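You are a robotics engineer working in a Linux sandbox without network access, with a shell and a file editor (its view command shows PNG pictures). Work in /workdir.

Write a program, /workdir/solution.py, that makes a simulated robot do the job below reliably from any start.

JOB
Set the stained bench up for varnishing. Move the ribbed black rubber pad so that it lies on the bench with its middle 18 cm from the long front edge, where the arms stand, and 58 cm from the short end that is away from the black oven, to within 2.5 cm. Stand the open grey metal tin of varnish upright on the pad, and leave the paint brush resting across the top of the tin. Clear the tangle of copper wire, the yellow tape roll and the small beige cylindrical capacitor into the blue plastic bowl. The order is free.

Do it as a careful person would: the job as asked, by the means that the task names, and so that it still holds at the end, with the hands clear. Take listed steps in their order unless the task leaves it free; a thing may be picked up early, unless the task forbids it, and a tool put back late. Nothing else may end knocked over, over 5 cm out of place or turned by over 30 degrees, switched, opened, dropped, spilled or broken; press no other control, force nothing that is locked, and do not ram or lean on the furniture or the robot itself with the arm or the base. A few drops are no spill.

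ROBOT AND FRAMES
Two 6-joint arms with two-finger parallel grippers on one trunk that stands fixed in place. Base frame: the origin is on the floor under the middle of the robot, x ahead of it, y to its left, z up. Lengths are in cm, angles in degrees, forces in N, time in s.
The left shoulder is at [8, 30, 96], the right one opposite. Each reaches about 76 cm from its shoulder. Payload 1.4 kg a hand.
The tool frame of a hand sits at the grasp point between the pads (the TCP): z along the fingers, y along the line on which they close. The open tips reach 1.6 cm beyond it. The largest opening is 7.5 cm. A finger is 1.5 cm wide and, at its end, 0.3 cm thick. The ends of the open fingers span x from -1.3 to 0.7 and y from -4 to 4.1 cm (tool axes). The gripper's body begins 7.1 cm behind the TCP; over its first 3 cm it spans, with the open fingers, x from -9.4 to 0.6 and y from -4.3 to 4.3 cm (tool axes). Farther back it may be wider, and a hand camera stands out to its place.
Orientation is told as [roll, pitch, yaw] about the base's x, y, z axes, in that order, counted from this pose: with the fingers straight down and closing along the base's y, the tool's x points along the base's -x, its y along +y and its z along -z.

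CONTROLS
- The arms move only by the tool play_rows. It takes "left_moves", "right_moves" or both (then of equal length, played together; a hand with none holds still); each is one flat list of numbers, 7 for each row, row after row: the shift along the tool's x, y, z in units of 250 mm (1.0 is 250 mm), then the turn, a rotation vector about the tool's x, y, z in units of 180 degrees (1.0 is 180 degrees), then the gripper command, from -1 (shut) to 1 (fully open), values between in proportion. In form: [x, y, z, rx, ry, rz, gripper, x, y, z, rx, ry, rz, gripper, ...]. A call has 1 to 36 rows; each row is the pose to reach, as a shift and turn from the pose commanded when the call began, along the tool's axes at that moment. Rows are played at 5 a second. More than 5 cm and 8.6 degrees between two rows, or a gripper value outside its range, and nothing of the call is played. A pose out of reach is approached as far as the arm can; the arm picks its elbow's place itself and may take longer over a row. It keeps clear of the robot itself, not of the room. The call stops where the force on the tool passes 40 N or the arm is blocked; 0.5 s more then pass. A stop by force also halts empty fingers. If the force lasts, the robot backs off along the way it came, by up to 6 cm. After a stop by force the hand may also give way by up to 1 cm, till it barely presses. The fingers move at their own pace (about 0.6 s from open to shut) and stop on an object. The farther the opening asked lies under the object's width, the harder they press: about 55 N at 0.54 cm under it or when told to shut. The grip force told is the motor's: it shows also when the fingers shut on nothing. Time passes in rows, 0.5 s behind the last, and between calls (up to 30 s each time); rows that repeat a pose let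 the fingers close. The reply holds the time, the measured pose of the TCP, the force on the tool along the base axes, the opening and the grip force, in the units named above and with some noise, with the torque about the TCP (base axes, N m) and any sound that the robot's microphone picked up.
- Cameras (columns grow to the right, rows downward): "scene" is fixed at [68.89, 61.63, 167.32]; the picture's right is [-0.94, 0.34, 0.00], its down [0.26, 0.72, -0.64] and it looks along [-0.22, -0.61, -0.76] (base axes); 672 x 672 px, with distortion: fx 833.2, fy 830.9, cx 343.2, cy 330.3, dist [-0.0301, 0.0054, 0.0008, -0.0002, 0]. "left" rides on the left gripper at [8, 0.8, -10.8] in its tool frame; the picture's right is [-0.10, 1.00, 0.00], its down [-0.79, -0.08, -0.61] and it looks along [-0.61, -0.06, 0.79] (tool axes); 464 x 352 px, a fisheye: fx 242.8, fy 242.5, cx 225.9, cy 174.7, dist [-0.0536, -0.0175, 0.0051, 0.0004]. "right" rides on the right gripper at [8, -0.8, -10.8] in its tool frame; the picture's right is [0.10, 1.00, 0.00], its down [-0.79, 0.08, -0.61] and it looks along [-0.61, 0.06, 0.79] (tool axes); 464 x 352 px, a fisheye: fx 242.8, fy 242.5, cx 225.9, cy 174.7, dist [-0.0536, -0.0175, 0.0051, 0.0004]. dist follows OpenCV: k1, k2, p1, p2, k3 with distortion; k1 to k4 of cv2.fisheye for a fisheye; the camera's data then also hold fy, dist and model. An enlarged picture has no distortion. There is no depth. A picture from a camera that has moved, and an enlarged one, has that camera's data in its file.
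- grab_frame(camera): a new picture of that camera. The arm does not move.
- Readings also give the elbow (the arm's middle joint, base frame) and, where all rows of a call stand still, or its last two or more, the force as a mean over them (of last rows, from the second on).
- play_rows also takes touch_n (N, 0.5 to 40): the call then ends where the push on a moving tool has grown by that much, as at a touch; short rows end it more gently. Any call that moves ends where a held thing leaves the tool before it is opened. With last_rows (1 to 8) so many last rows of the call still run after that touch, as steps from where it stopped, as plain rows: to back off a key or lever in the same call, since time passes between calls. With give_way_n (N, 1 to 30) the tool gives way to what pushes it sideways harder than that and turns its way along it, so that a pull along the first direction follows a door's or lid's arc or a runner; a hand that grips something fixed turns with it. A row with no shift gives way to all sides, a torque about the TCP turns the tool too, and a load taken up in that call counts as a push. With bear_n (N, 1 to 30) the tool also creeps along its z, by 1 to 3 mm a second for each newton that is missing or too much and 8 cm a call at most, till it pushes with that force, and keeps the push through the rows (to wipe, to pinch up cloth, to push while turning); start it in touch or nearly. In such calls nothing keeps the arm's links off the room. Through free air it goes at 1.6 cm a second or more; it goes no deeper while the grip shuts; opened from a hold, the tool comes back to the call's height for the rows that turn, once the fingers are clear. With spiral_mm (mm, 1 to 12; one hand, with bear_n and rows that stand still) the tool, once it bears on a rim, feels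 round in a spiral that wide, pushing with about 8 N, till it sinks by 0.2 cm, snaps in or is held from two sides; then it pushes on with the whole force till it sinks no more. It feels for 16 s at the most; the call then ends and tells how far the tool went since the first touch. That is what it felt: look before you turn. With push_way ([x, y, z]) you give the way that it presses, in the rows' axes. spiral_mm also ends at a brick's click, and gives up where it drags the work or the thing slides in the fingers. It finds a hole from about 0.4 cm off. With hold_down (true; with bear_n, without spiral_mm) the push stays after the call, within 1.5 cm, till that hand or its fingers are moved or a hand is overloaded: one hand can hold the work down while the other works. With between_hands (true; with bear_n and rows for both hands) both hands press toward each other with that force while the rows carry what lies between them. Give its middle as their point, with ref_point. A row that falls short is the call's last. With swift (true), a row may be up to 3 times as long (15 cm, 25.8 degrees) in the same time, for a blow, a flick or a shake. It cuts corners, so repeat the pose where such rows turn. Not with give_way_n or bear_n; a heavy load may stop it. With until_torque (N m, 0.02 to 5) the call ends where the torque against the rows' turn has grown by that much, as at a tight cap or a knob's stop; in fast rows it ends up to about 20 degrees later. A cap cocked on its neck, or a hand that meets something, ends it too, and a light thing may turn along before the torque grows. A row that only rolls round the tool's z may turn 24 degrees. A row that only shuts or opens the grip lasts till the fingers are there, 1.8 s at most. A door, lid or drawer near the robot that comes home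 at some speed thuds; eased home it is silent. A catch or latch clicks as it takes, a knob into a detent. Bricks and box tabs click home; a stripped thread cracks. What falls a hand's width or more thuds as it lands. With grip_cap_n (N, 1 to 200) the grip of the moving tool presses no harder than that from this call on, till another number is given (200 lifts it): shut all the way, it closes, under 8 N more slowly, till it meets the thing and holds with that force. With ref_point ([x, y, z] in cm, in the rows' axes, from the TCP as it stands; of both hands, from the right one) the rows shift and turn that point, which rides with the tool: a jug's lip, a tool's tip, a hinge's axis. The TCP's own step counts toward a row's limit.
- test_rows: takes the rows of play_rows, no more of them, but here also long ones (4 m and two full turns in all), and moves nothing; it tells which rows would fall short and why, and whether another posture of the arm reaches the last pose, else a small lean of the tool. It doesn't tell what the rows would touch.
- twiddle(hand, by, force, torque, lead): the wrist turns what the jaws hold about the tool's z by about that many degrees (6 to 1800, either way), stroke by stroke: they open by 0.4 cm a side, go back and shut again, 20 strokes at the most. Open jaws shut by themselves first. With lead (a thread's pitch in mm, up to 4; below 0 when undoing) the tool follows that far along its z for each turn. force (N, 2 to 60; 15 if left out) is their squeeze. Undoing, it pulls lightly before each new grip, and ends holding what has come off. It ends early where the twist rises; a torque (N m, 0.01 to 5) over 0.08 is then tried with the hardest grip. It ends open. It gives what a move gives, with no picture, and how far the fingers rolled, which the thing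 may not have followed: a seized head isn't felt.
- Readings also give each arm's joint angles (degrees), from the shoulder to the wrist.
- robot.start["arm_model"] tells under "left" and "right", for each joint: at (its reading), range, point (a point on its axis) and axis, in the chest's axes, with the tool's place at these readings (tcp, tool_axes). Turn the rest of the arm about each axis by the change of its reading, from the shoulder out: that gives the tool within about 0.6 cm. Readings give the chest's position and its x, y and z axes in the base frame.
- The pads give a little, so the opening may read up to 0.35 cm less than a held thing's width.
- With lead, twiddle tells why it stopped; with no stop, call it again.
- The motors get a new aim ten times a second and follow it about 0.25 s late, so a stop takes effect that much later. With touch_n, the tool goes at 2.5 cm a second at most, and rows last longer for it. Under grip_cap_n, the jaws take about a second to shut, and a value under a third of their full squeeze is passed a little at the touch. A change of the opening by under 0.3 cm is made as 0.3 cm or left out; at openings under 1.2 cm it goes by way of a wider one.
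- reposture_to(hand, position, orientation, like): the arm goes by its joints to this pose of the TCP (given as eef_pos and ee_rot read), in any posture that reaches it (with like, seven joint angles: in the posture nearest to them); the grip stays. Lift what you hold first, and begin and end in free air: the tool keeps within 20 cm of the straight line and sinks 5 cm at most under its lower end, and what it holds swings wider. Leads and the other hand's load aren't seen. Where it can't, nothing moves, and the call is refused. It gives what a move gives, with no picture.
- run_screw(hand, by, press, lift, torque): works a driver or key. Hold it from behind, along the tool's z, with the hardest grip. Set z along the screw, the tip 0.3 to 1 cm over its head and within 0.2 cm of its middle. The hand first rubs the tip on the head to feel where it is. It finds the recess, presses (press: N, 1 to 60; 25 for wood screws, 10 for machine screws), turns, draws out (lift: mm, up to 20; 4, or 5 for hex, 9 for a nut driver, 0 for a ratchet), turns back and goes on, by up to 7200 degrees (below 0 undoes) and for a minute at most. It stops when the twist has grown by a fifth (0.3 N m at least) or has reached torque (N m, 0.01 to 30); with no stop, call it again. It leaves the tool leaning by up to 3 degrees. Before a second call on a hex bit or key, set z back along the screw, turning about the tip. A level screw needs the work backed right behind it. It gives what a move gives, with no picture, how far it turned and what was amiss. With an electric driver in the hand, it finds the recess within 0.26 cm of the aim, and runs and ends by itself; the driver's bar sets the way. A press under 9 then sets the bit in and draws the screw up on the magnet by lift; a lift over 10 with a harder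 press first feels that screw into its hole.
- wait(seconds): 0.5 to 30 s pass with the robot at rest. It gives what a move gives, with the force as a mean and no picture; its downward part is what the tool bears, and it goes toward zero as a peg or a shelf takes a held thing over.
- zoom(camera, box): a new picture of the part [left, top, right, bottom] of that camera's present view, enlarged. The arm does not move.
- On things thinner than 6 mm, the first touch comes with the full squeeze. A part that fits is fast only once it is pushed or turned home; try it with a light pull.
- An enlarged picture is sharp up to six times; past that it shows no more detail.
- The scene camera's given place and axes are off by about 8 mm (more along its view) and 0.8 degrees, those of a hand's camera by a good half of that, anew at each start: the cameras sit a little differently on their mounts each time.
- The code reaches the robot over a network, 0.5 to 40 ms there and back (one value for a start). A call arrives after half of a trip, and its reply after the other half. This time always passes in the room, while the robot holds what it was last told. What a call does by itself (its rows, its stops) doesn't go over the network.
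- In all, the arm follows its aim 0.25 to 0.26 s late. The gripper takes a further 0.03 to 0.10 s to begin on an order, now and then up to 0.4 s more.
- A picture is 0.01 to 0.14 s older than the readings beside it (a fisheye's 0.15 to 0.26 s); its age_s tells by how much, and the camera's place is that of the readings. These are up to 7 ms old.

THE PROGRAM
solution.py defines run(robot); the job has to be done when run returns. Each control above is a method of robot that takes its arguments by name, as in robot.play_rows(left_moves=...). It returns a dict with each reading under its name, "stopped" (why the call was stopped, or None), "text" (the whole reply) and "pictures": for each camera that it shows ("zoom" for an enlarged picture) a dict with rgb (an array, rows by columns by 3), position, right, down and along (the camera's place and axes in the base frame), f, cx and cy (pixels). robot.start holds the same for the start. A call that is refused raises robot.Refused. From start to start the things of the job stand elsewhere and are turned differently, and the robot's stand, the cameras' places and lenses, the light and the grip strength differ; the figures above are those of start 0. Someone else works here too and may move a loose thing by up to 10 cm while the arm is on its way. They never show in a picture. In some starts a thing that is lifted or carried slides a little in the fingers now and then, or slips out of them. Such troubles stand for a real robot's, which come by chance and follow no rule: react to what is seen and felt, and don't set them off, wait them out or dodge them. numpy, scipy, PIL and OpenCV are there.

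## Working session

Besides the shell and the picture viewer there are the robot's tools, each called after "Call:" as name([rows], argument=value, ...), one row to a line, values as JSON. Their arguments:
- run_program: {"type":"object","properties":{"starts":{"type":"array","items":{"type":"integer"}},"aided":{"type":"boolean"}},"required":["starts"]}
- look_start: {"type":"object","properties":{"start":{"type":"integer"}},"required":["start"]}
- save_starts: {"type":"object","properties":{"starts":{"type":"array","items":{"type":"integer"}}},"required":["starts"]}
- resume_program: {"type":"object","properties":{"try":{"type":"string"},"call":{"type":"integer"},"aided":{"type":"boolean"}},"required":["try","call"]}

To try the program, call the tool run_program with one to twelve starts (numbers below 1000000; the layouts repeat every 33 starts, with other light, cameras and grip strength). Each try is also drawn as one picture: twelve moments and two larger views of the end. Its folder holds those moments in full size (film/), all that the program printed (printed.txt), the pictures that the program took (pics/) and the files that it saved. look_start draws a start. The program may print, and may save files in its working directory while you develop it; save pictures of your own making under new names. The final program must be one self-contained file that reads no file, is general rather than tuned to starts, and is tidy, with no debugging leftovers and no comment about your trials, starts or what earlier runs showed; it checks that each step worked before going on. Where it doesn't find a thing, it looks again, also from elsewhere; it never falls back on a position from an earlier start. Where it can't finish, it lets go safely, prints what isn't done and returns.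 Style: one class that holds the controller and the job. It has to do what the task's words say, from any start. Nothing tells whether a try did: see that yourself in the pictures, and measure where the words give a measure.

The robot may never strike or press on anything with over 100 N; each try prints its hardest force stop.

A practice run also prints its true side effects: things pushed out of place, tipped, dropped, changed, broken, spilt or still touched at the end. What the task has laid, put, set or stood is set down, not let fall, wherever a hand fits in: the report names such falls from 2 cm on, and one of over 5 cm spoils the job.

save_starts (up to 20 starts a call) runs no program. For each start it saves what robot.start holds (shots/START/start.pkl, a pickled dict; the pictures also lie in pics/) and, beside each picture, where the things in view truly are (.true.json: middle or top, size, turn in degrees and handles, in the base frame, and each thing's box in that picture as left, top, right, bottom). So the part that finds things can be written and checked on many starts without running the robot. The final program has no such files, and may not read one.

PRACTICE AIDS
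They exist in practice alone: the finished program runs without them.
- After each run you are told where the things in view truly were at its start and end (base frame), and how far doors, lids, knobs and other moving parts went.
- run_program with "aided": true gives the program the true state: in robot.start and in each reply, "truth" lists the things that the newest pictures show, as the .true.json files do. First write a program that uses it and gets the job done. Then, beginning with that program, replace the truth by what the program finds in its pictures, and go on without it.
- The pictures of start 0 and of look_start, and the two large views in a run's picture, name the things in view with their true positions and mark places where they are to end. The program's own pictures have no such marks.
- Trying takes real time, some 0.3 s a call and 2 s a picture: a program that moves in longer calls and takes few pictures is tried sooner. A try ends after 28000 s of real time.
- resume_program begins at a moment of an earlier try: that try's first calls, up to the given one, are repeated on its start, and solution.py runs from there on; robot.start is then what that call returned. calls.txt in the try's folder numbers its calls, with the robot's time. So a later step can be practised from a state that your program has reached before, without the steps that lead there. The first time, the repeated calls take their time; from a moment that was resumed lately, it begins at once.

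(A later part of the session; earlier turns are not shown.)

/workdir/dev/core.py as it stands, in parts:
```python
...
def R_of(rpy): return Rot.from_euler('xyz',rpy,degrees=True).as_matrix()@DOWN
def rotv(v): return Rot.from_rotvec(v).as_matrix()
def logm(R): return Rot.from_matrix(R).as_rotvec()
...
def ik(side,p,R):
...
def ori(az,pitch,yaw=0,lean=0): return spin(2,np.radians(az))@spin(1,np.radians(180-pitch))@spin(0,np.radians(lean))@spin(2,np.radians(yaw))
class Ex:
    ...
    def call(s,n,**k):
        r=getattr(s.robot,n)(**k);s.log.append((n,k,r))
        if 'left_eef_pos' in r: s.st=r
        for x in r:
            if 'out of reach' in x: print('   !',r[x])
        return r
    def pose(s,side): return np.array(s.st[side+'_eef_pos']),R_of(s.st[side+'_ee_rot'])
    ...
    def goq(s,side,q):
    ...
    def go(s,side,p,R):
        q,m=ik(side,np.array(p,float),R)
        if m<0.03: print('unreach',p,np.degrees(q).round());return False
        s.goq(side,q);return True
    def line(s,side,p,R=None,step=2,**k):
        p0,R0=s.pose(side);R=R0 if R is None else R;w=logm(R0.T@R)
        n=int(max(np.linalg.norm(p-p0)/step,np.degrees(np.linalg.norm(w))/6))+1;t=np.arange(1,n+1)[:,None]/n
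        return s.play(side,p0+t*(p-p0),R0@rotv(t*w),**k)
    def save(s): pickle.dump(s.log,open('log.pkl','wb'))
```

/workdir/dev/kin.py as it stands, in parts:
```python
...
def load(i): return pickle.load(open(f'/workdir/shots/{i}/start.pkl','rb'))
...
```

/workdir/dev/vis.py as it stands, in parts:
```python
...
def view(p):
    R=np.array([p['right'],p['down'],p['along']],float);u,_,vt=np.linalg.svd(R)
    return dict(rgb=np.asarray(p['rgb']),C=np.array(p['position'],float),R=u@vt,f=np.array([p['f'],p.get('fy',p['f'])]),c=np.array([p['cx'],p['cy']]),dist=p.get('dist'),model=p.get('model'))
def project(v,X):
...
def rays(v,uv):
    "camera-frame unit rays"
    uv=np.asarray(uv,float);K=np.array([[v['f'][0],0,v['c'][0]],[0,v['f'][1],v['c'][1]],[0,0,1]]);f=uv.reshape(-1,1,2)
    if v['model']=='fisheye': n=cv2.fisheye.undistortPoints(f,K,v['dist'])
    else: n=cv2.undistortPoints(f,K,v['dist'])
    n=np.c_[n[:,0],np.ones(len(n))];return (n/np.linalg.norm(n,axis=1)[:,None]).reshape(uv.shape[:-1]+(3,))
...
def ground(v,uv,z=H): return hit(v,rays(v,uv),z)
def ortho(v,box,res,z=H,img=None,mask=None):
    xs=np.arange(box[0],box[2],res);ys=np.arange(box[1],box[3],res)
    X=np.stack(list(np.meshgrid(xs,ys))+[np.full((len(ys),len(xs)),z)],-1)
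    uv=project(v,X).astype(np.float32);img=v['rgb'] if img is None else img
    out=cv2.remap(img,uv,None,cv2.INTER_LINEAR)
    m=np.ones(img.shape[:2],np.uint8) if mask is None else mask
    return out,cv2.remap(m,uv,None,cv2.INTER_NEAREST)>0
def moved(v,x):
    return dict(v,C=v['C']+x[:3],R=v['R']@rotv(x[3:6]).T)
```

View /workdir/dev/a.png

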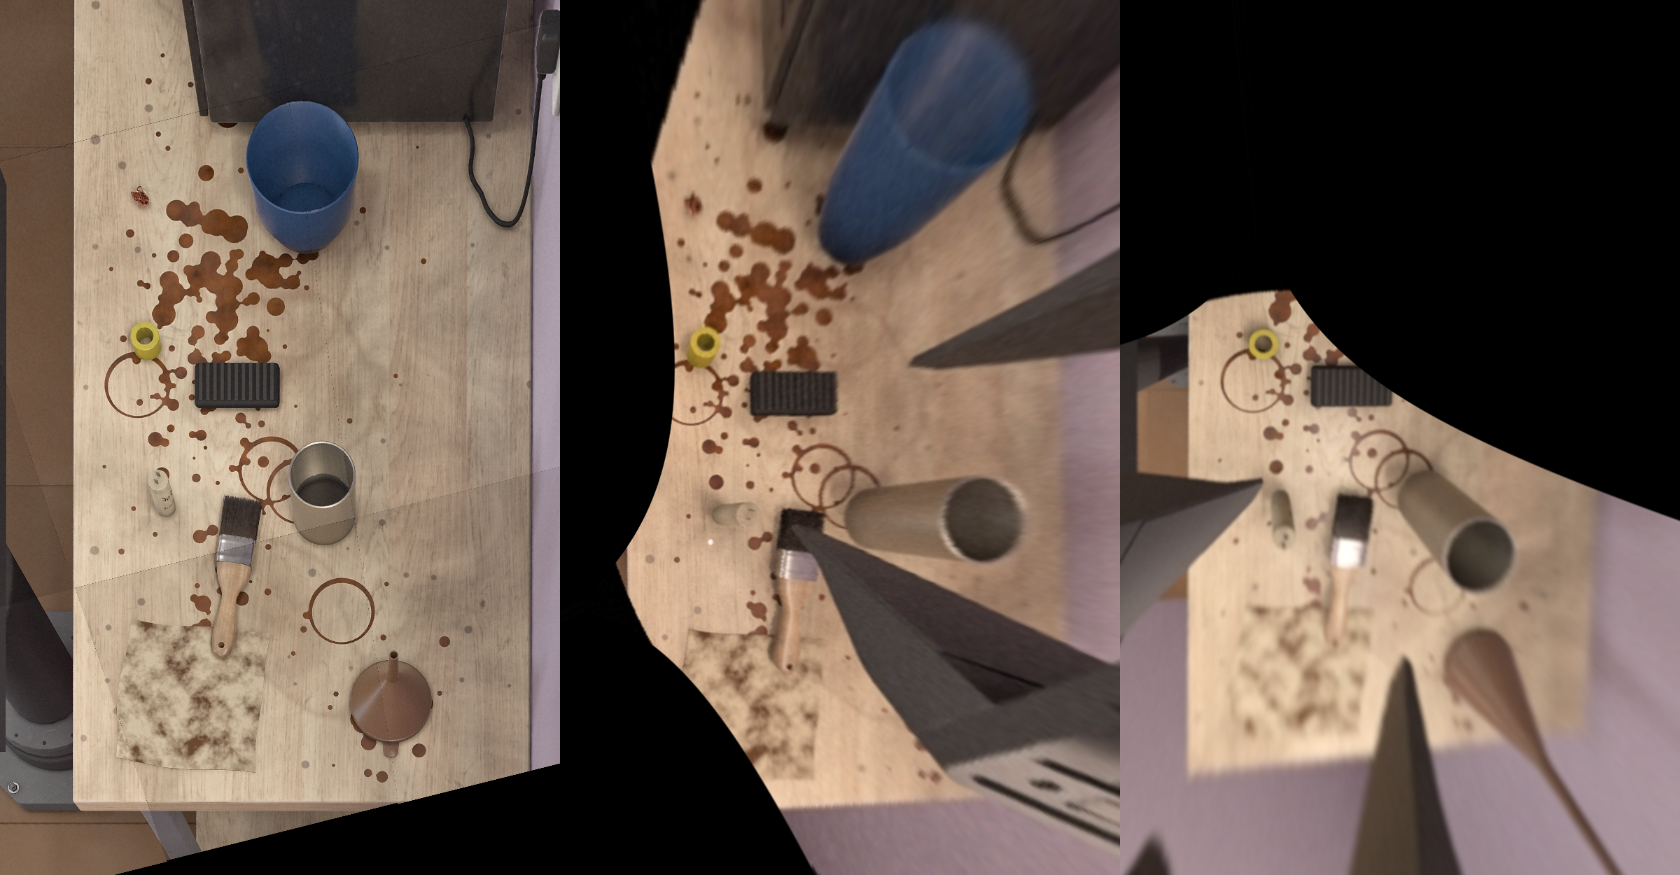

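```bash
cd /workdir/dev; cat >> vis.py <<'E'
def grey(rgb): 
    f=rgb.astype(np.float32);return np.log(0.2*f[...,0]+0.4*f[...,1]+0.4*f[...,2]+20)
def blur(a,s): return cv2.GaussianBlur(a,(0,0),s)
def band(g,m,s0,s1):
    m=m.astype(np.float32);return (blur(g*m,s0)/(blur(m,s0)+1e-4)-blur(g*m,s1)/(blur(m,s1)+1e-4))*m
_rc={}
def allrays(v):
    k=(tuple(v['f']),tuple(v['c']))
    if k not in _rc:
        h,w=v['rgb'].shape[:2];_rc[k]=rays(v,np.stack(np.meshgrid(np.arange(w),np.arange(h)),-1)).astype(np.float32)
    return _rc[k]
def render(v,M):
    d=allrays(v)@v['R'].astype(np.float32);t=(H-v['C'][2])/np.minimum(d[...,2],-1e-3)
    X=v['C'][:2]+d[...,:2]*t[...,None];uv=((X-M['box'][:2])/M['res']).astype(np.float32)
    g=cv2.remap(cv2.resize(M['g'],None,fx=1,fy=1),cv2.resize(uv,None,fx=2,fy=2),None,cv2.INTER_LINEAR)
    g=cv2.resize(g,None,fx=.5,fy=.5,interpolation=cv2.INTER_AREA)
    m=(cv2.remap(M['m'].astype(np.uint8),uv,None,cv2.INTER_NEAREST)>0)&(d[...,2]<-0.3)
    return g,m,X
def match(v,M,reach,free,half=11):
    g,m,X=render(v,M);m&=free
    A=band(g,m,0.9,5);B=band(grey(v['rgb']),free,0.9,5)
    k=cv2.erode(m.astype(np.uint8),np.ones((half+4,)*2,np.uint8));k[:half+1]=k[-half-1:]=0;k[:,:half+1]=k[:,-half-1:]=0
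    pts=cv2.goodFeaturesToTrack(A,220,0.002,10,mask=k,blockSize=7)
    if pts is None: return np.zeros((0,3)),np.zeros((0,2))
    Bp=np.pad(B,reach+half);P=[];U=[]
    for x,y in pts[:,0].astype(int):
        s=cv2.matchTemplate(Bp[y:y+2*(reach+half)+1,x:x+2*(reach+half)+1],A[y-half:y+half+1,x-half:x+half+1],cv2.TM_CCOEFF_NORMED)
        _,b,_,(i,j)=cv2.minMaxLoc(s)
        if b<0.6 or not(0<i<2*reach and 0<j<2*reach): continue
        dx=(s[j,i-1]-s[j,i+1])/(2*(s[j,i-1]+s[j,i+1]-2*b)-1e-9);dy=(s[j-1,i]-s[j+1,i])/(2*(s[j-1,i]+s[j+1,i]-2*b)-1e-9)
        P.append([*X[y,x],H]);U.append([x+i-reach+dx,y+j-reach+dy])
    return np.array(P).reshape(-1,3),np.array(U).reshape(-1,2)
def register(v0,M,free):
    x=np.zeros(6);rng=np.random.default_rng(0)
    for it,reach in enumerate((45,10,4)):
        v=moved(v0,x);P,U=match(v,M,reach,free)
        if len(P)<8: return None
        if it==0:
            a=rays(v,U)@v['R'];b=P-v['C'];b/=np.linalg.norm(b,axis=1)[:,None];best=None
            for _ in range(300):
                k=rng.choice(len(P),2,replace=False);u,_,vt=np.linalg.svd(b[k].T@a[k]+np.outer(np.cross(*b[k]),np.cross(*a[k])));Q=u@vt
                ok=np.linalg.norm(a@Q.T-b,axis=1)<0.025
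                if best is None or ok.sum()>best[0].sum(): best=ok,Q
            P,U=P[best[0]],U[best[0]];x[3:]=logm(best[1])
        f=lambda x:np.r_[(project(moved(v0,x),P)-U).ravel()/0.5,x[:3]/3,x[3:]/0.15]
        x=least_squares(f,x,loss='cauchy',f_scale=3 if it==0 else 1.2,x_scale=[1,1,1,.03,.03,.03]).x
    e=np.linalg.norm(project(moved(v0,x),P)-U,axis=1);ok=e<1.2
    return x,P[ok],U[ok],np.sqrt(np.mean(e[ok]**2)),len(P)
def freemask(v):
    m=np.ones(v['rgb'].shape[:2],np.uint8);m[(allrays(v)[...,2]<np.cos(np.radians(58)))]=0
    for poly in ([(160,140),(180,140),(185,260),(285,260),(280,140),(310,135),(400,240),(400,352),(50,352),(45,250)],):
        pass
    cv2.fillPoly(m,[np.array([(140,138),(182,145),(184,255),(270,255),(274,145),(310,135),(400,240),(400,352),(45,352),(45,250)])],0)
    return m>0
def makemap(Z,box,res=0.08):
    acc=0;w=0
    for z in Z:
        g=grey(z['rgb']);g=g-blur(g,60)
        o,m=ortho(z,box,res,img=g);m=cv2.erode(m.astype(np.uint8),np.ones((3,3)))>0;acc=acc+o*m;w=w+m
    return dict(g=(acc/np.maximum(w,1)).astype(np.float32),m=cv2.morphologyEx((w>0).astype(np.uint8),cv2.MORPH_CLOSE,np.ones((7,7)))>0,box=np.array(box,float),res=res)
E
cat > t4.py <<'E'
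from core import *;from vis import *;import sys
L=pickle.load(open(sys.argv[1]+'/log.pkl','rb'))
Z=[view(r['pictures']['zoom']) for n,k,r in L if n=='zoom']
M=makemap(Z,(30,-60,95,55))
out=[]
for n,k,r in L:
    if n=='play_rows': st=r
    if n=='grab_frame' and k['camera']!='scene':
        s=k['camera'];v=view(r['pictures'][s]);t=time.time();g=register(v,M,freemask(v))
        if g is None: print('fail');continue
        x,P,U,rms,n=g;p=np.array(st[s+'_eef_pos']);R=R_of(st[s+'_ee_rot'])
        tcp=v['C']+x[:3]+rotv(x[3:])@(p-v['C'])
        print(s,len(P),n,round(rms,2),'dC',x[:3].round(1),'dR',np.degrees(x[3:]).round(1),'tool',np.degrees(R.T@x[3:]).round(1),'dTCP',(tcp-p).round(1),round(time.time()-t,1))
        v.pop('rgb');out.append((s,v,x,P,U,p,R,st[s+'_joint angles'],st[s+'_ft_force']))
pickle.dump((Z[0]['C'],Z[0]['R'],out),open(sys.argv[1]+'/reg.pkl','wb'))
E
python3 t4.py ../runs/004_start1
```

```text
left 117 127 0.38 dC [ 0.3 -1.  -0.2] dR [ 0.1 -1.5  0.3] tool [ 1.4 -0.6  0.1] dTCP [ 0.4 -0.9  0.1] 0.2
left 136 160 0.36 dC [ 0.3 -1.  -0.4] dR [-0.6 -1.2  0.6] tool [ 0.8 -1.2 -0.3] dTCP [ 0.4 -0.9 -0.1] 0.2
left 100 114 0.42 dC [ 0.5 -1.  -0.1] dR [-0.7 -1.2  0.5] tool [ 1.3 -0.3 -0.7] dTCP [ 0.6 -1.   0. ] 0.2
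left 110 127 0.36 dC [ 0.3 -0.9 -0.1] dR [-0.2 -1.7  0.3] tool [ 1.6 -0.2 -0.5] dTCP [ 0.5 -0.9  0.1] 0.2
left 159 167 0.32 dC [ 0.1 -0.2  0. ] dR [-1.2 -2.   0.7] tool [-1.6 -0.8 -1.7] dTCP [ 0.5 -0.3  0.4] 0.2
left 113 128 0.4 dC [ 0.3 -1.  -0.3] dR [ 0.3 -1.4  0.4] tool [ 1.2 -0.9  0.1] dTCP [ 0.4 -0.9 -0. ] 0.2
left 120 135 0.49 dC [ 0.3 -0.8 -0.4] dR [ 0.1 -1.7  0.6] tool [ 1.4 -1.1 -0.1] dTCP [ 0.5 -0.7 -0.1] 0.2
left 140 146 0.37 dC [ 0.4 -0.6 -0. ] dR [-0.1 -1.6  0.2] tool [ 1.4  0.3 -0.7] dTCP [ 0.6 -0.6  0. ] 0.2
left 136 158 0.33 dC [ 0.2 -0.3 -0.1] dR [-0.6 -1.8  0.7] tool [-1.9 -0.  -0.6] dTCP [ 0.6 -0.3  0.1] 0.2
left 87 109 0.4 dC [ 0.1 -1.1 -0.2] dR [ 0.4 -1.5  0.4] tool [ 1.5 -0.5  0.4] dTCP [ 0.4 -1.   0. ] 0.2
left 113 139 0.4 dC [ 0.5 -0.6 -0.1] dR [-1.7 -0.7  0.4] tool [-1.3 -0.5 -1.3] dTCP [ 0.7 -0.9  0. ] 0.2
left 121 142 0.35 dC [ 0.1 -0.5 -0.1] dR [-1.  -1.9 -0.1] tool [-1.8 -0.9 -0.7] dTCP [ 0.4 -0.7  0.3] 0.2
left 126 146 0.41 dC [ 0.2 -0.9 -0.4] dR [ 0.2 -1.5  0.4] tool [ 0.8 -1.4  0.2] dTCP [ 0.4 -0.8 -0.1] 0.2
left 111 127 0.42 dC [ 0.5 -1.2  0.1] dR [-0.8 -0.9  0.4] tool [ 1.1  0.1 -0.6] dTCP [ 0.5 -1.2  0.2] 0.2
left 123 141 0.46 dC [ 0.2 -0.3 -0.2] dR [-1.6 -1.6  0.4] tool [-1.5 -0.7 -1.6] dTCP [ 0.6 -0.5  0.1] 0.2
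left 96 109 0.43 dC [ 0.3 -1.1 -0. ] dR [-0.3 -1.2  0.3] tool [ 1.2 -0.3 -0. ] dTCP [ 0.5 -1.1  0.1] 0.2
left 123 137 0.42 dC [ 0.2 -1.1 -0.4] dR [-0.1 -1.3  0.4] tool [ 0.5 -1.2  0.3] dTCP [ 0.4 -1.  -0.2] 0.2
left 111 132 0.35 dC [ 0.4 -0.5 -0.1] dR [-1.6 -1.1  0.4] tool [-1.6 -0.6 -1. ] dTCP [ 0.6 -0.7  0.2] 0.2
right 118 134 0.38 dC [-0.3 -0.1  0.2] dR [ 1.3 -3.4 -0.4] tool [-3.  -1.9 -0.4] dTCP [0.1 0.  0.8] 0.2
right 147 158 0.49 dC [-1.  -0.3  0.2] dR [ 1.  -3.3 -0.4] tool [3.2 0.7 1.2] dTCP [-0.3 -0.1  0.6] 0.2
right 139 144 0.42 dC [-0.5 -0.3  0.7] dR [ 0.2 -3.4 -0.5] tool [ 3.3  0.7 -0.3] dTCP [ 0.1 -0.3  0.9] 0.2
right 125 139 0.48 dC [-0.8 -0.3  0.1] dR [ 0.8 -3.3 -0.7] tool [3.1 0.3 1.6] dTCP [-0.1 -0.3  0.6] 0.2
right 102 123 0.4 dC [-0.9 -0.2  0.3] dR [ 1.4 -2.9 -0.7] tool [3.2 0.5 0.2] dTCP [-0.3  0.   0.6] 0.2
right 112 122 0.4 dC [-0.7 -0.1  0. ] dR [ 1.3 -3.1 -0.3] tool [ 2.8 -1.2  1.4] dTCP [-0.2  0.1  0.6] 0.2
right 111 122 0.45 dC [-0.3 -0.4  0.1] dR [ 0.1 -3.6 -0.4] tool [-2.5 -1.7 -2. ] dTCP [ 0.3 -0.5  0.7] 0.2
right 139 156 0.43 dC [-0.9 -0.5  0.3] dR [ 1.5 -3.2 -0.9] tool [3.3 0.8 1.4] dTCP [-0.2 -0.3  0.6] 0.2
right 137 152 0.46 dC [ 0.1 -0.3 -0.1] dR [ 0.5 -3.7 -0.3] tool [-2.  -3.1 -0.2] dTCP [ 0.6 -0.3  0.6] 0.2
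right 141 158 0.39 dC [ 0.1 -0.3 -0.1] dR [ 0.4 -3.5 -0.7] tool [-1.  -3.4 -0.7] dTCP [ 0.6 -0.4  0.6] 0.2
right 139 155 0.39 dC [ 0.  -0.5  0.4] dR [ 0.6 -3.8 -0.3] tool [-3.6 -1.2 -0.3] dTCP [ 0.5 -0.5  1. ] 0.2
right 98 113 0.38 dC [-0.3 -0.3  0. ] dR [ 0.7 -3.4 -0.7] tool [-2.8 -1.6 -1.6] dTCP [ 0.3 -0.2  0.5] 0.2
right 121 141 0.4 dC [-0.1 -0.5  0.1] dR [ 0.3 -3.7 -0.5] tool [-3.1 -1.6 -1.2] dTCP [ 0.5 -0.5  0.7] 0.2
right 142 153 0.45 dC [-0.6 -0.6  0.4] dR [ 0.9 -3.1 -0.7] tool [3.2 0.4 0.7] dTCP [ 0.  -0.5  0.8] 0.2
right 104 118 0.36 dC [-1.  -0.1  0.6] dR [ 1.  -3.2 -0.7] tool [ 2.9  1.7 -0.8] dTCP [-0.4  0.1  0.5] 0.2
right 139 152 0.4 dC [-0.  -0.6  0.1] dR [-0.1 -3.8 -0.3] tool [-2.5 -2.7 -1.1] dTCP [ 0.5 -0.7  0.8] 0.2
right 119 132 0.47 dC [-0.9 -0.5  0.4] dR [ 1.5 -2.9 -0.5] tool [3.1 1.1 0.6] dTCP [-0.3 -0.2  0.7] 0.2
right 128 141 0.44 dC [-0.8 -0.2  0.3] dR [ 1.1 -3.1 -0.4] tool [3.2 0.4 0.7] dTCP [-0.2 -0.   0.7] 0.2
```

```bash
cd /workdir; cat > solution.py <<'E'
import sys; sys.path.insert(0,'/workdir/dev')
from core import *
from vis import *
def run(robot):
    sys.stdout=open('out.txt','w')
    e=Ex(robot);sc=view(robot.start['pictures']['scene'])
    for side,sg in (('left',1),('right',-1)):
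        p,R=e.pose(side)
        if p[2]<100: e.line(side,np.array([p[0]-1,p[1],102.]))
        e.goq(side,np.radians([90*sg,-30,105,75,0,0]))
    e.call('grab_frame',camera='scene')
    for y in (0,224,448):
        for x in (0,224,448): e.call('zoom',camera='scene',box=[x,y,x+224,y+224])
    side='left';e.goq(side,np.radians([0,10,80,70,0,0]))
    p=np.array([45,8,104.]);d=p+[0,0,8]-sc['C'];d/=np.linalg.norm(d)
    z=np.array([.5,0,-1.]);z-=d*(d@z);z/=np.linalg.norm(z)
    for y,g in ((d,1),(np.cross(z,d),1),(np.cross(z,d),-1),(-np.cross(z,d),1)):
        R=np.c_[np.cross(y,z),y,z];q,m=ik(side,p,R)
        if m<0: R=np.c_[-np.cross(y,z),-y,z];q,m=ik(side,p,R)
        e.g[side]=g;e.go(side,p,R);e.line(side,p,R,hold=4)
        u=project(sc,p-z*10)
        e.call('grab_frame',camera=side);e.call('zoom',camera='scene',box=[int(u[0]-170),int(u[1]-170),int(u[0]+170),int(u[1]+170)])
    e.g[side]=1
    e.go(side,[44,3,104],ori(-35,15));e.call('grab_frame',camera=side)
    e.call('zoom',camera=side,box=[130,80,330,232])
    e.g[side]=-1;e.line(side,np.array([44,3,93.]),hold=3);e.call('grab_frame',camera=side)
    e.call('zoom',camera=side,box=[130,80,330,232])
    for i in range(12):
        r=e.line(side,e.pose(side)[0]-[0,0,.4],hold=2);print(r['left_eef_pos'],r['left_ee_rot'],r['left_ft_force'],r['stopped'])
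        if r['stopped'] or abs(r['left_ft_force'][2])>25: break
    e.call('grab_frame',camera=side)
    e.line(side,np.array([44,3,95.]))
    r=e.line(side,e.pose(side)[0]-[0,0,6],touch_n=6,step=1);print(r['text'])
    e.line(side,np.array([44,3,100.]))
    e.save();sys.stdout.close();sys.stdout=sys.__stdout__
E
cd dev; python3 -c "
from kin import load;from vis import *
v=view(load(18)['pictures']['scene']);print(ground(v,np.array([[58,152],[120,141],[124,119],[477,49]]),0.),ground(v,np.array([[124,119],[477,49]])))
v=view(load(8)['pictures']['scene']);print(ground(v,np.array([[1460-1344,287],[1545-1344,262]]),0.))
"
```

```text
[[-4.21361471e+00  1.26534867e+02  2.84217094e-14]
 [ 1.70401030e+01  1.25614425e+02  0.00000000e+00]
 [ 1.97966014e+01  1.36523646e+02 -2.84217094e-14]
 [ 1.55801439e+02  1.36967271e+02  0.00000000e+00]] [[29.2866629  25.99606477 90.        ]
 [94.11376383 26.20751992 90.        ]]
[[ 21.95355007 165.79789454   0.        ]
 [ 58.92390455 165.48051891   0.        ]]
```

Call:
run_program(starts=[3], aided=true)

```text
start 3: the program ran to its end; ended at 40 s after 48 calls; force stops 0; side effects: none; picture: runs/005_start3/film.png
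truly, at the start (base frame, cm): copper wire wad middle [41.4, -16.3, 90.5], turned -146.0 degrees; canopy blue top [73.1, -26.5, 90.4], turned 140.0 degrees; yellow tape roll middle [45.8, -9.5, 90.9], turned -93.0 degrees; spent capacitor middle [47.9, -14.8, 92.7], turned 89.0 degrees; rubber pad middle [58.9, -9.6, 90.7], turned 180.0 degrees; varnishing bench top top [67.3, -25.0, 90.0], turned -90.0 degrees; varnish tin middle [69.3, 13.5, 93.7], turned 81.0 degrees; paint brush middle [49.2, 20.5, 90.8], turned -68.0 degrees; cotton rag middle [51.7, 35.2, 90.1], its own corners [[63.0, 26.3, 90.1], [60.8, 45.9, 90.1], [41.1, 43.8, 90.1], [43.3, 24.2, 90.1]], 100% lying open; left varnishing bench drawer middle [54.6, 7.9, 77.8], slid to 0.0 (shut 0.0, open 41.5); right varnishing bench drawer middle [54.6, -57.9, 77.8], slid to 0.0 (shut 0.0, open 41.5); blue fan canopy middle [73.1, -26.5, 94.0], turned 140.0 degrees
truly, at the end (base frame, cm): copper wire wad middle [41.4, -16.3, 90.5], turned -146.0 degrees; yellow tape roll middle [45.8, -9.5, 90.9], turned -93.0 degrees; rubber pad middle [58.9, -9.6, 90.7], turned 180.0 degrees; varnishing bench top top [67.3, -25.0, 90.0], turned -90.0 degrees; varnish tin middle [69.3, 13.5, 93.7], turned 81.0 degrees; paint brush middle [49.2, 20.5, 90.8], turned -68.0 degrees; left varnishing bench drawer middle [54.6, 7.9, 77.8], slid to 0.0 (shut 0.0, open 41.5); cotton rag middle [51.7, 35.2, 90.1], its own corners [[63.0, 26.3, 90.1], [60.8, 45.9, 90.1], [41.1, 43.8, 90.1], [43.3, 24.2, 90.1]], 100% lying open; blue fan canopy middle [73.1, -26.5, 94.0], turned 140.0 degrees
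truly, parts that move: left varnishing bench drawer slides from 0 (shut) to 415 (open) mm: 0 at the start, 0 to 0 on the way, 0 at the end; right varnishing bench drawer slides from 0 (shut) to 415 (open) mm: 0 at the start, 0 to 0 on the way, 0 at the end
```

```bash
cd /workdir/dev; grep -v -E "^(right_|chest|left_elbow|left_joint)" ../runs/005_start3/out.txt | cut -c1-200; cat > t5.py <<'E'
from core import *;from vis import *;import sys
L=pickle.load(open('../runs/005_start3/log.pkl','rb'))
Z=[view(r['pictures']['zoom']) for n,k,r in L if n=='zoom'][:9]
M=makemap(Z,(35,-60,100,50))
ims=[];hz=[];c=0
for n,k,r in L:
    if n=='play_rows': st=r
    if n=='grab_frame' and k['camera']!='scene':
        s=k['camera'];v=view(r['pictures'][s]);g=register(v,M,freemask(v))
        p=np.array(st[s+'_eef_pos']);R=R_of(st[s+'_ee_rot'])
        x=g[0] if g else x;tcp=v['C']+x[:3]+rotv(x[3:])@(p-v['C']);Rt=rotv(x[3:])@R
        print(g and len(g[1]),tcp.round(2),p,np.degrees(x[3:]).round(1),st['left_gripper_width'])
    if n=='zoom':
        c+=1
        if c<=9: continue
        z=view(r['pictures']['zoom']);im=z['rgb'].copy()
        if k['camera']=='scene':
            ax=np.argmax(np.abs(Rt.T@z['R'][2])[:2]);a=1-ax
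            for u in range(-14,15,2):
                for w in range(-22,3,2):
                    X=np.zeros(3);X[a]=u;X[2]=w
                    cv2.circle(im,tuple(project(z,tcp+Rt@X).round().astype(int).tolist()),2 if (u%10 and w%10) else 3,(255,0,0) if u==0 or w==0 else (0,255,0),-1)
            ims.append(im)
        else: hz.append(im)
print(hz[0].shape)
cv2.imwrite('a.png',np.vstack([np.hstack(ims[:2]),np.hstack(ims[2:])])[:,:,::-1])
cv2.imwrite('b.png',np.hstack(hz)[:,:,::-1])
E
python3 t5.py
```

```text
left [ 90. -30. 105.  75.   0.   0.] [  6.   49.1 108. ] err [0.08 0.09 0.35] [ 0.  -0.8 -0.5] [0.9, 2.2, 4.6] None
right [-90. -30. 105.  75.   0.   0.] [  6.  -49.1 108. ] err [ 0.01 -0.01  0.17] [ 0.4 -0.5 -0.4] [-0.4, -0.7, 2.4] None
left [ 0. 10. 80. 70.  0.  0.] [ 41.1  30.  103.9] err [-0.15  0.19 -0.09] [-0.1 -0.2  1.1] [-4.5, 0.9, -2.8] None
unreach [ 45.   8. 104.] [-41.  57.  14. 110. -42. -42.]
   ! row 10 (row 10: joint 4 at its end (1 is at the shoulder); short by 1.9 cm and 3.0 degrees)
unreach [ 45.   8. 104.] [-47.  61.  14. 111. -42.  40.]
   ! row 1 (row 1: joint 4 at its end (1 is at the shoulder); short by 0.3 cm and 3.0 degrees)
unreach [ 45.   8. 104.] [-47.  61.  14. 111. -42.  40.]
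   ! row 1 (row 1: joint 4 at its end (1 is at the shoulder); short by 0.3 cm and 3.0 degrees)
unreach [ 45.   8. 104.] [ -41.   35.   49.   96.  -42. -132.]
   ! row 9 (row 9: joint 4 at its end (1 is at the shoulder); short by 0.4 cm and 3.0 degrees)
unreach [44, 3, 104] [-35.  53.  14.  98.  -0.  -0.]
[43.28, 3.56, 93.46] [0.5, -39.8, 44.4] [0.2, 1.0, 1.8] None
[43.21, 3.63, 92.98] [0.8, -39.8, 44.2] [-0.8, 1.7, 0.1] None
[43.27, 3.55, 92.63] [0.6, -39.8, 44.4] [1.1, 0.8, 1.5] None
[43.22, 3.62, 92.16] [0.9, -39.8, 44.2] [1.2, -1.1, 2.3] None
[43.25, 3.64, 92.14] [0.8, -40.4, 44.1] [3.6, -3.8, 4.3] None
[43.29, 3.7, 92.1] [1.0, -41.3, 43.7] [3.8, -5.8, 6.2] None
[43.29, 3.72, 92.07] [0.7, -41.5, 43.9] [2.7, -6.1, 6.4] None
[43.28, 3.72, 92.05] [0.5, -41.8, 43.9] [2.5, -6.2, 9.0] None
[43.26, 3.73, 92.03] [0.2, -42.1, 44.0] [3.3, -6.1, 10.3] None
[43.23, 3.74, 92.0] [-0.3, -42.4, 44.2] [-0.4, -4.5, 10.5] None
[43.25, 3.75, 91.95] [-0.4, -42.6, 44.2] [1.1, -5.4, 11.9] None
[43.23, 3.74, 91.92] [-0.6, -42.9, 44.2] [-0.1, -5.3, 13.2] None
t: 38.5
left_eef_pos: [43.37, 3.59, 92.21]
left_ee_rot: [3.7, -41.4, 41.5]
left_ft_force: [-1.7, 0.9, -0.2]
left_ft_torque: [0.04, 0.03, -0.01]
left_gripper_width: 0.0
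left_grasp_force: 37.7
left joints allow a turn about the tool's z of: [60.0, -20.0]
stopped in row 2 (left hand): the force on the tool changed by as much as was asked; the commanded pose now lies on the row's line, as far along as the tool got
   ! row 3 (row 3: joint 4 at its end (1 is at the shoulder); short by 2.0 cm and 0.0 degrees)
108 [ 44.6   13.4  103.34] [ 44.52  13.18 104.01] [2.5 3.5 0. ] 7.51
104 [ 44.62  13.28 103.22] [ 44.53  13.03 103.85] [2.5 3.5 0. ] 7.51
99 [ 44.66  13.19 103.2 ] [ 44.54  12.85 103.85] [2.4 3.7 0.1] 0.0
85 [ 44.89  10.9  102.08] [ 44.67  10.48 102.88] [2.9 3.9 0.4] 7.51
86 [ 44.89  10.89 102.08] [ 44.67  10.48 102.88] [3.  3.9 0.4] 7.51
50 [43.51  4.35 93.03] [43.14  3.7  93.49] [3.7 3.7 0.6] 0.0
33 [43.45  4.25 91.66] [43.23  3.74 91.92] [4.1 3.4 0.3] 0.0
(464, 464, 3)
```

View /workdir/dev/a.png

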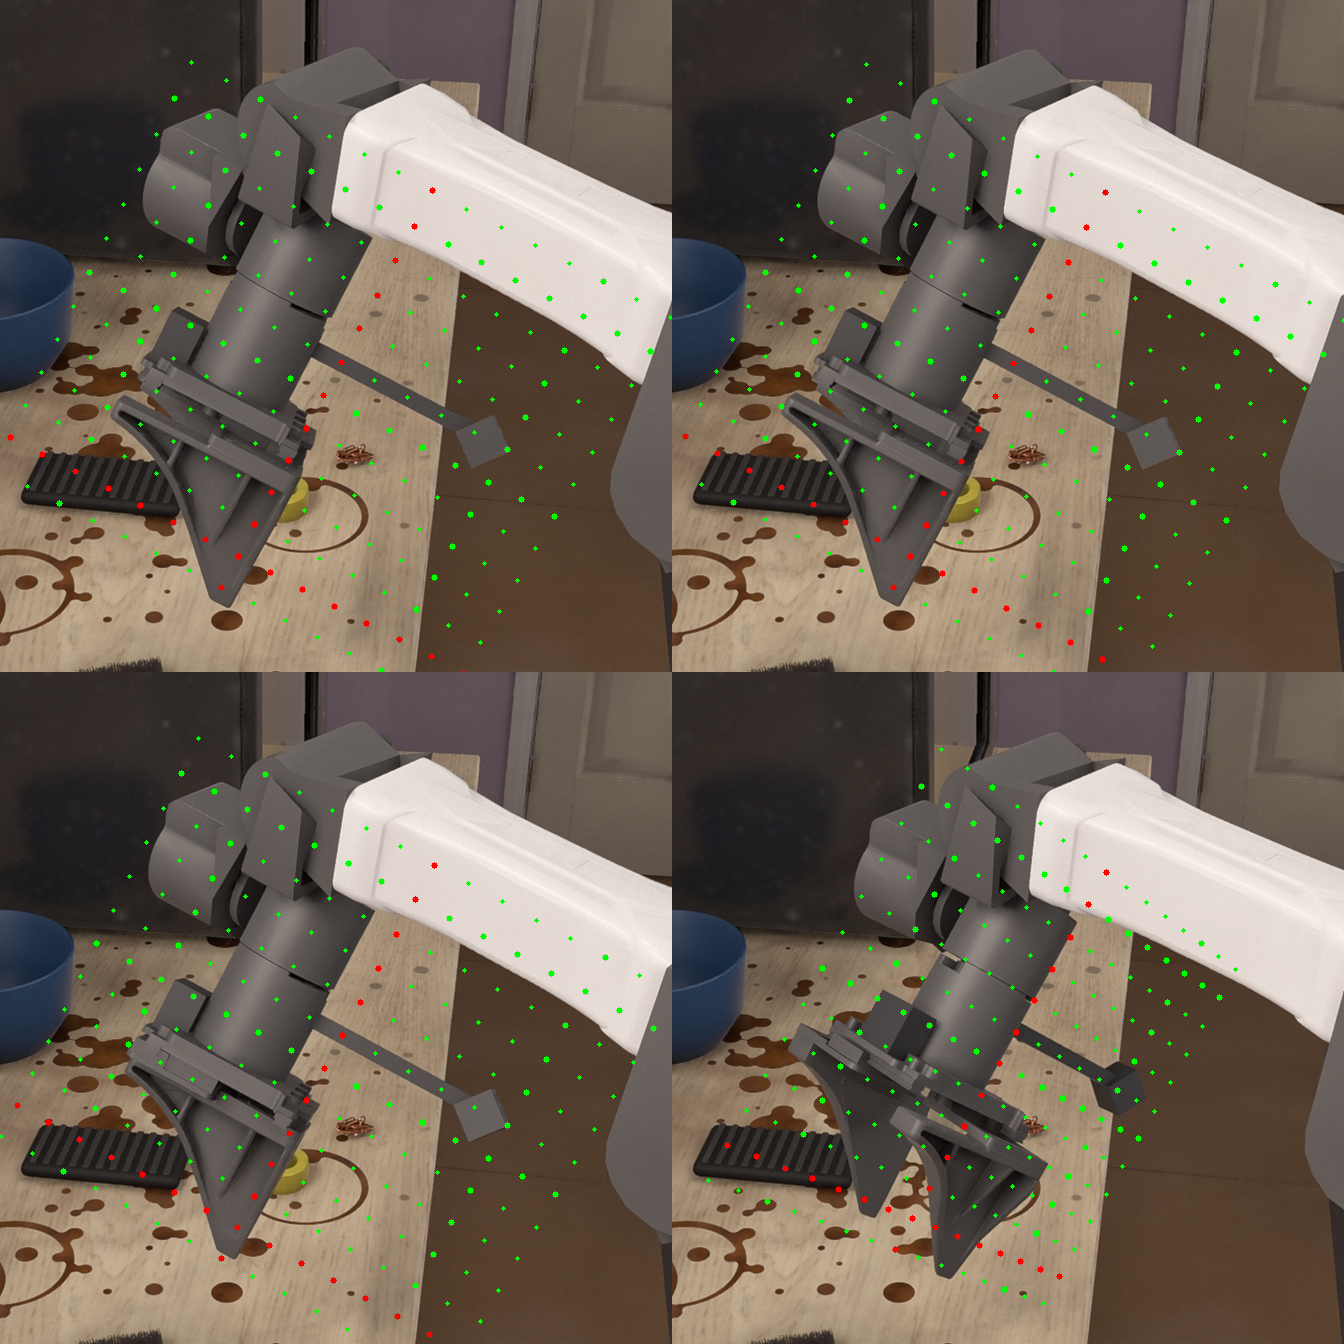

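View /workdir/dev/b.png

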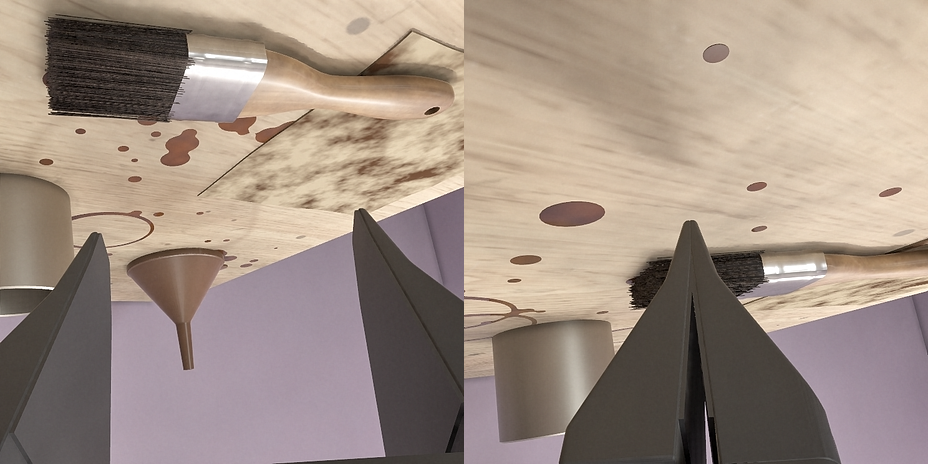

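```bash
cd /workdir/dev; cat > t6.py <<'E'
from core import *;from vis import *
L=pickle.load(open('/workdir/runs/004_start1/log.pkl','rb'))
Z=[view(r['pictures']['zoom']) for n,k,r in L if n=='zoom']
def crop(Z,box,z,res=.04):
    M=None
    for v in Z:
        o,m=ortho(v,box,res,z=z);m=cv2.erode(m.astype(np.uint8),np.ones((3,3)))>0;M=o if M is None else np.where(m[...,None],o,M)
    for x in range(0,M.shape[1],25):
        for y in range(0,M.shape[0],25): M[y:y+2,x:x+2]=(0,255,0) if (x%125 or y%125) else (255,0,0)
    return M
L3=pickle.load(open('/workdir/runs/005_start3/log.pkl','rb'))
Z3=[view(r['pictures']['zoom']) for n,k,r in L3 if n=='zoom'][:9]
a=crop(Z3,(35,5,65,35),91.2);ang=-68
a=crop(Z,(38,9,68,39),91.2)
Mr=cv2.getRotationMatrix2D((375,375),-82,1)
b=None
for v in Z:
    o,m=ortho(v,(38,9,68,39),.04,z=91.2);m=cv2.erode(m.astype(np.uint8),np.ones((3,3)))>0;b=o if b is None else np.where(m[...,None],o,b)
b=cv2.warpAffine(b,Mr,(750,750))[250:500]
for x in range(0,750,25):
    for y in range(0,250,25): b[y:y+2,x:x+2]=(0,255,0) if (x%125 or y%125) else (255,0,0)
b=cv2.resize(b,None,fx=1.8,fy=1.8)
t=np.hstack([Z3[3]['rgb'],Z3[4]['rgb']]);t=cv2.copyMakeBorder(t,0,0,0,6,0)
cv2.imwrite('a.png',np.vstack([b,t])[:,:,::-1])
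print(Z3[3]['c'],Z3[3]['f'])
E
python3 t6.py
```

```text
[1026.5  319.3] [2242.2 2242.2]
```

View /workdir/dev/a.png

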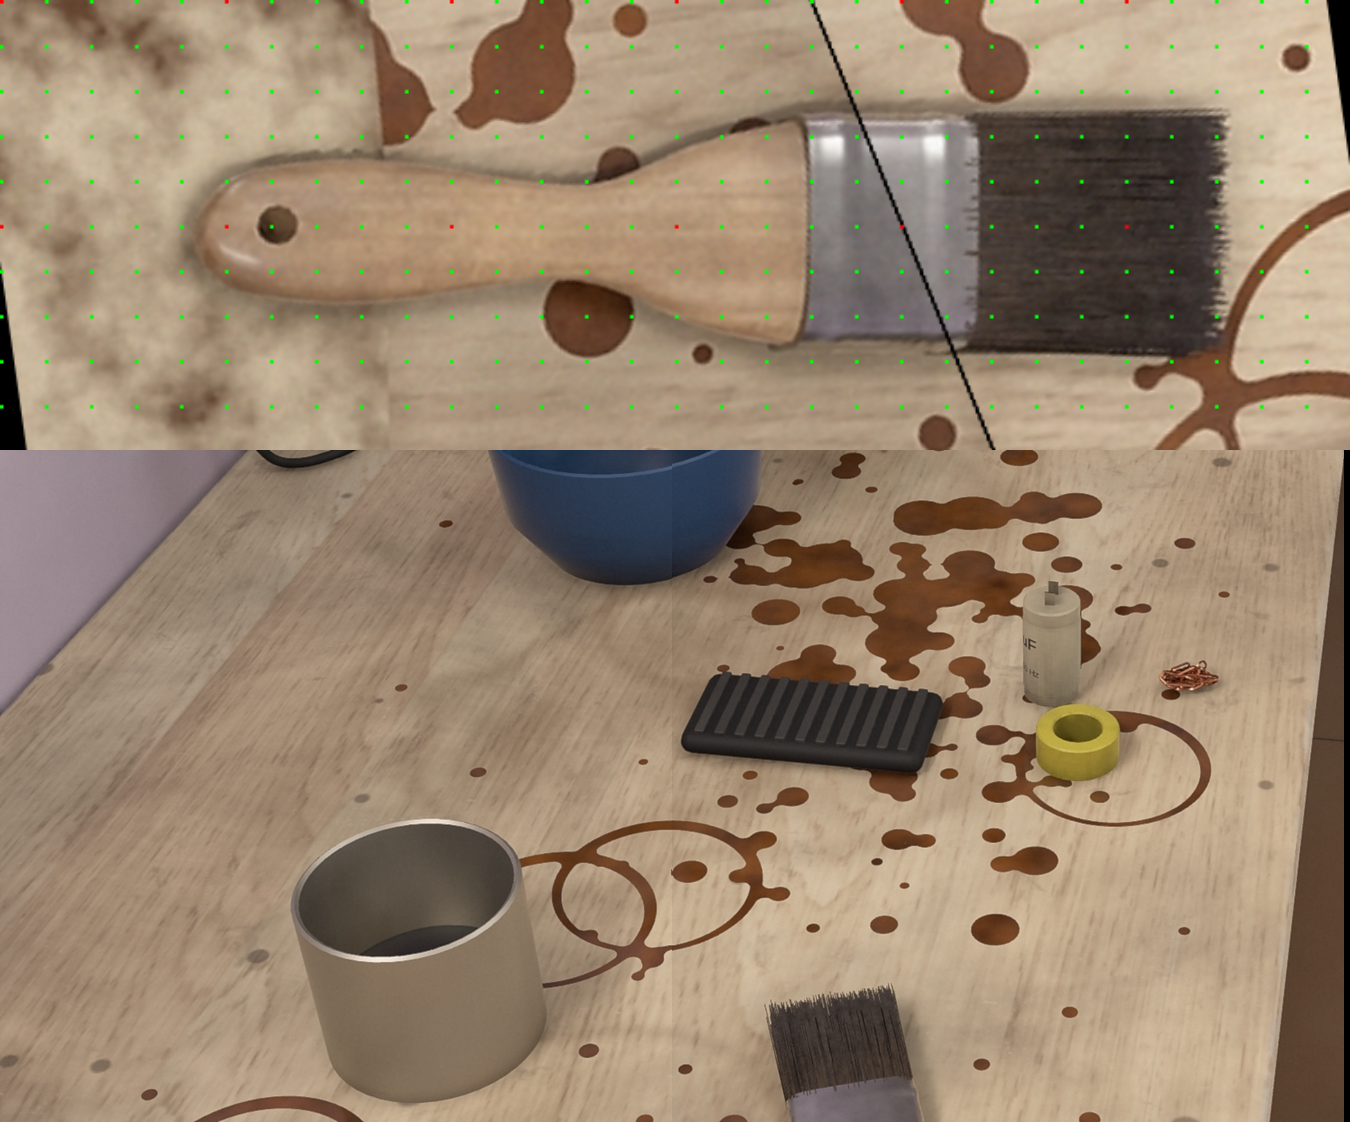

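```bash
cd /workdir/dev; cat > t7.py <<'E'
from core import *;from vis import *
L=pickle.load(open('/workdir/runs/005_start3/log.pkl','rb'))
for n,k,r in L:
    if n=='play_rows': st=r
    if n=='zoom' and k['camera']=='left': break
z=view(r['pictures']['zoom']);p=np.array(st['left_eef_pos']);R=R_of(st['left_ee_rot'])
z['C']=R.T@(z['C']-p);z['R']=z['R']@R
print(z['C'],z['f'],z['c'])
g=z['rgb'].astype(float);m=((g.max(2)<105)&(np.abs(g[...,0]-g[...,2])<22)&(np.abs(g[...,1]-g[...,2])<12)).astype(np.uint8)
m=cv2.morphologyEx(m,cv2.MORPH_OPEN,np.ones((3,3)))
n,lab=cv2.connectedComponents(m)
def on(uv,ax,val):
    d=rays(z,np.array([uv],float))[0]@z['R'];return z['C']+d*(val-z['C'][ax])/d[ax]
for seed,sg in (((380,300),1),((85,330),-1)):
    M=lab==lab[seed[1],seed[0]]
    ys=np.where(M[:,seed[0]-30:seed[0]+30].any(1))[0]
    top=ys[0]
    for y in [top,top+3,top+6,top+10,top+15,top+20,top+30,top+45,top+60,top+80,top+110,top+140]:
        xs=np.where(M[y])[0];xs=xs[(xs>232)==(sg>0)]
        inner,outer=(xs.min()-.5,xs.max()+.5) if sg>0 else (xs.max()+.5,xs.min()-.5)
        print(sg,y,inner,outer,'outer@x=.6',on((outer,y),0,.6).round(2),'inner@x=.6',on((inner,y),0,.6).round(2),'inner@y',on((inner,y),1,3.75*sg).round(2))
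cv2.imwrite('a.png',cv2.resize(z['rgb'][180:400],None,fx=3,fy=3,interpolation=cv2.INTER_CUBIC)[:,:,::-1])
E
python3 t7.py
```

```text
[  8.06908824   0.92097353 -10.82482899] [488.7 488.7] [220.7 278.6]
1 210 358.5 363.5 outer@x=.6 [0.6  4.32 1.6 ] inner@x=.6 [0.6  4.19 1.62] inner@y [ 1.6   3.75 -0.04]
1 213 355.5 366.5 outer@x=.6 [0.6  4.37 1.42] inner@x=.6 [0.6  4.07 1.47] inner@y [1.36 3.75 0.23]
1 216 355.5 368.5 outer@x=.6 [0.6  4.39 1.25] inner@x=.6 [0.6  4.03 1.3 ] inner@y [1.28 3.75 0.2 ]
1 220 354.5 372.5 outer@x=.6 [0.6  4.44 1.02] inner@x=.6 [0.6  3.96 1.1 ] inner@y [1.12 3.75 0.27]
1 225 354.5 378.5 outer@x=.6 [0.6  4.54 0.74] inner@x=.6 [0.6  3.91 0.84] inner@y [0.99 3.75 0.23]
1 230 353.5 382.5 outer@x=.6 [0.6  4.58 0.47] inner@x=.6 [0.6  3.83 0.59] inner@y [0.79 3.75 0.29]
1 240 351.5 391.5 outer@x=.6 [ 0.6   4.68 -0.04] inner@x=.6 [0.6  3.67 0.11] inner@y [0.39 3.75 0.42]
1 255 353.5 404.5 outer@x=.6 [ 0.6   4.81 -0.74] inner@x=.6 [ 0.6   3.58 -0.57] inner@y [0.13 3.75 0.08]
1 270 355.5 421.5 outer@x=.6 [ 0.6   5.02 -1.4 ] inner@x=.6 [ 0.6  3.5 -1.2] inner@y [-0.13  3.75 -0.26]
1 290 357.5 448.5 outer@x=.6 [ 0.6   5.37 -2.2 ] inner@x=.6 [ 0.6   3.38 -1.97] inner@y [-0.52  3.75 -0.63]
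1 320 362.5 463.5 outer@x=.6 [ 0.6   5.32 -3.2 ] inner@x=.6 [ 0.6   3.27 -2.99] inner@y [-0.94  3.75 -1.37]
1 350 367.5 463.5 outer@x=.6 [ 0.6   5.   -4.04] inner@x=.6 [ 0.6   3.17 -3.87] inner@y [-1.34  3.75 -2.07]
-1 233 97.5 92.5 outer@x=.6 [ 0.6  -3.69  1.58] inner@x=.6 [ 0.6  -3.53  1.56] inner@y [ 0.24 -3.75  2.15]
-1 236 101.5 89.5 outer@x=.6 [ 0.6  -3.75  1.42] inner@x=.6 [ 0.6  -3.38  1.37] inner@y [-0.05 -3.75  2.43]
-1 239 101.5 88.5 outer@x=.6 [ 0.6  -3.74  1.26] inner@x=.6 [ 0.6  -3.34  1.2 ] inner@y [-0.11 -3.75  2.35]
-1 243 103.5 85.5 outer@x=.6 [ 0.6  -3.79  1.05] inner@x=.6 [ 0.6  -3.24  0.97] inner@y [-0.32 -3.75  2.43]
-1 248 105.5 81.5 outer@x=.6 [ 0.6  -3.85  0.8 ] inner@x=.6 [ 0.6  -3.13  0.7 ] inner@y [-0.55 -3.75  2.47]
-1 253 106.5 78.5 outer@x=.6 [ 0.6  -3.88  0.56] inner@x=.6 [ 0.6  -3.05  0.44] inner@y [-0.72 -3.75  2.43]
-1 263 108.5 71.5 outer@x=.6 [ 0.6  -3.97  0.09] inner@x=.6 [ 0.6  -2.9  -0.06] inner@y [-1.06 -3.75  2.34]
-1 278 109.5 61.5 outer@x=.6 [ 0.6  -4.07 -0.58] inner@x=.6 [ 0.6  -2.74 -0.74] inner@y [-1.45 -3.75  2.02]
-1 293 109.5 -0.5 outer@x=.6 [ 0.6  -5.6  -1.02] inner@x=.6 [ 0.6  -2.63 -1.37] inner@y [-1.76 -3.75  1.62]
-1 313 110.5 29.5 outer@x=.6 [ 0.6  -4.52 -1.92] inner@x=.6 [ 0.6  -2.46 -2.14] inner@y [-2.25 -3.75  1.17]
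-1 343 110.5 -0.5 outer@x=.6 [ 0.6  -4.91 -2.9 ] inner@x=.6 [ 0.6  -2.28 -3.15] inner@y [-2.85 -3.75  0.39]
-1 373 110.5 -0.5 outer@x=.6 [ 0.6  -4.56 -3.83] inner@x=.6 [ 0.6  -2.11 -4.04] inner@y [-3.43 -3.75 -0.37]
```

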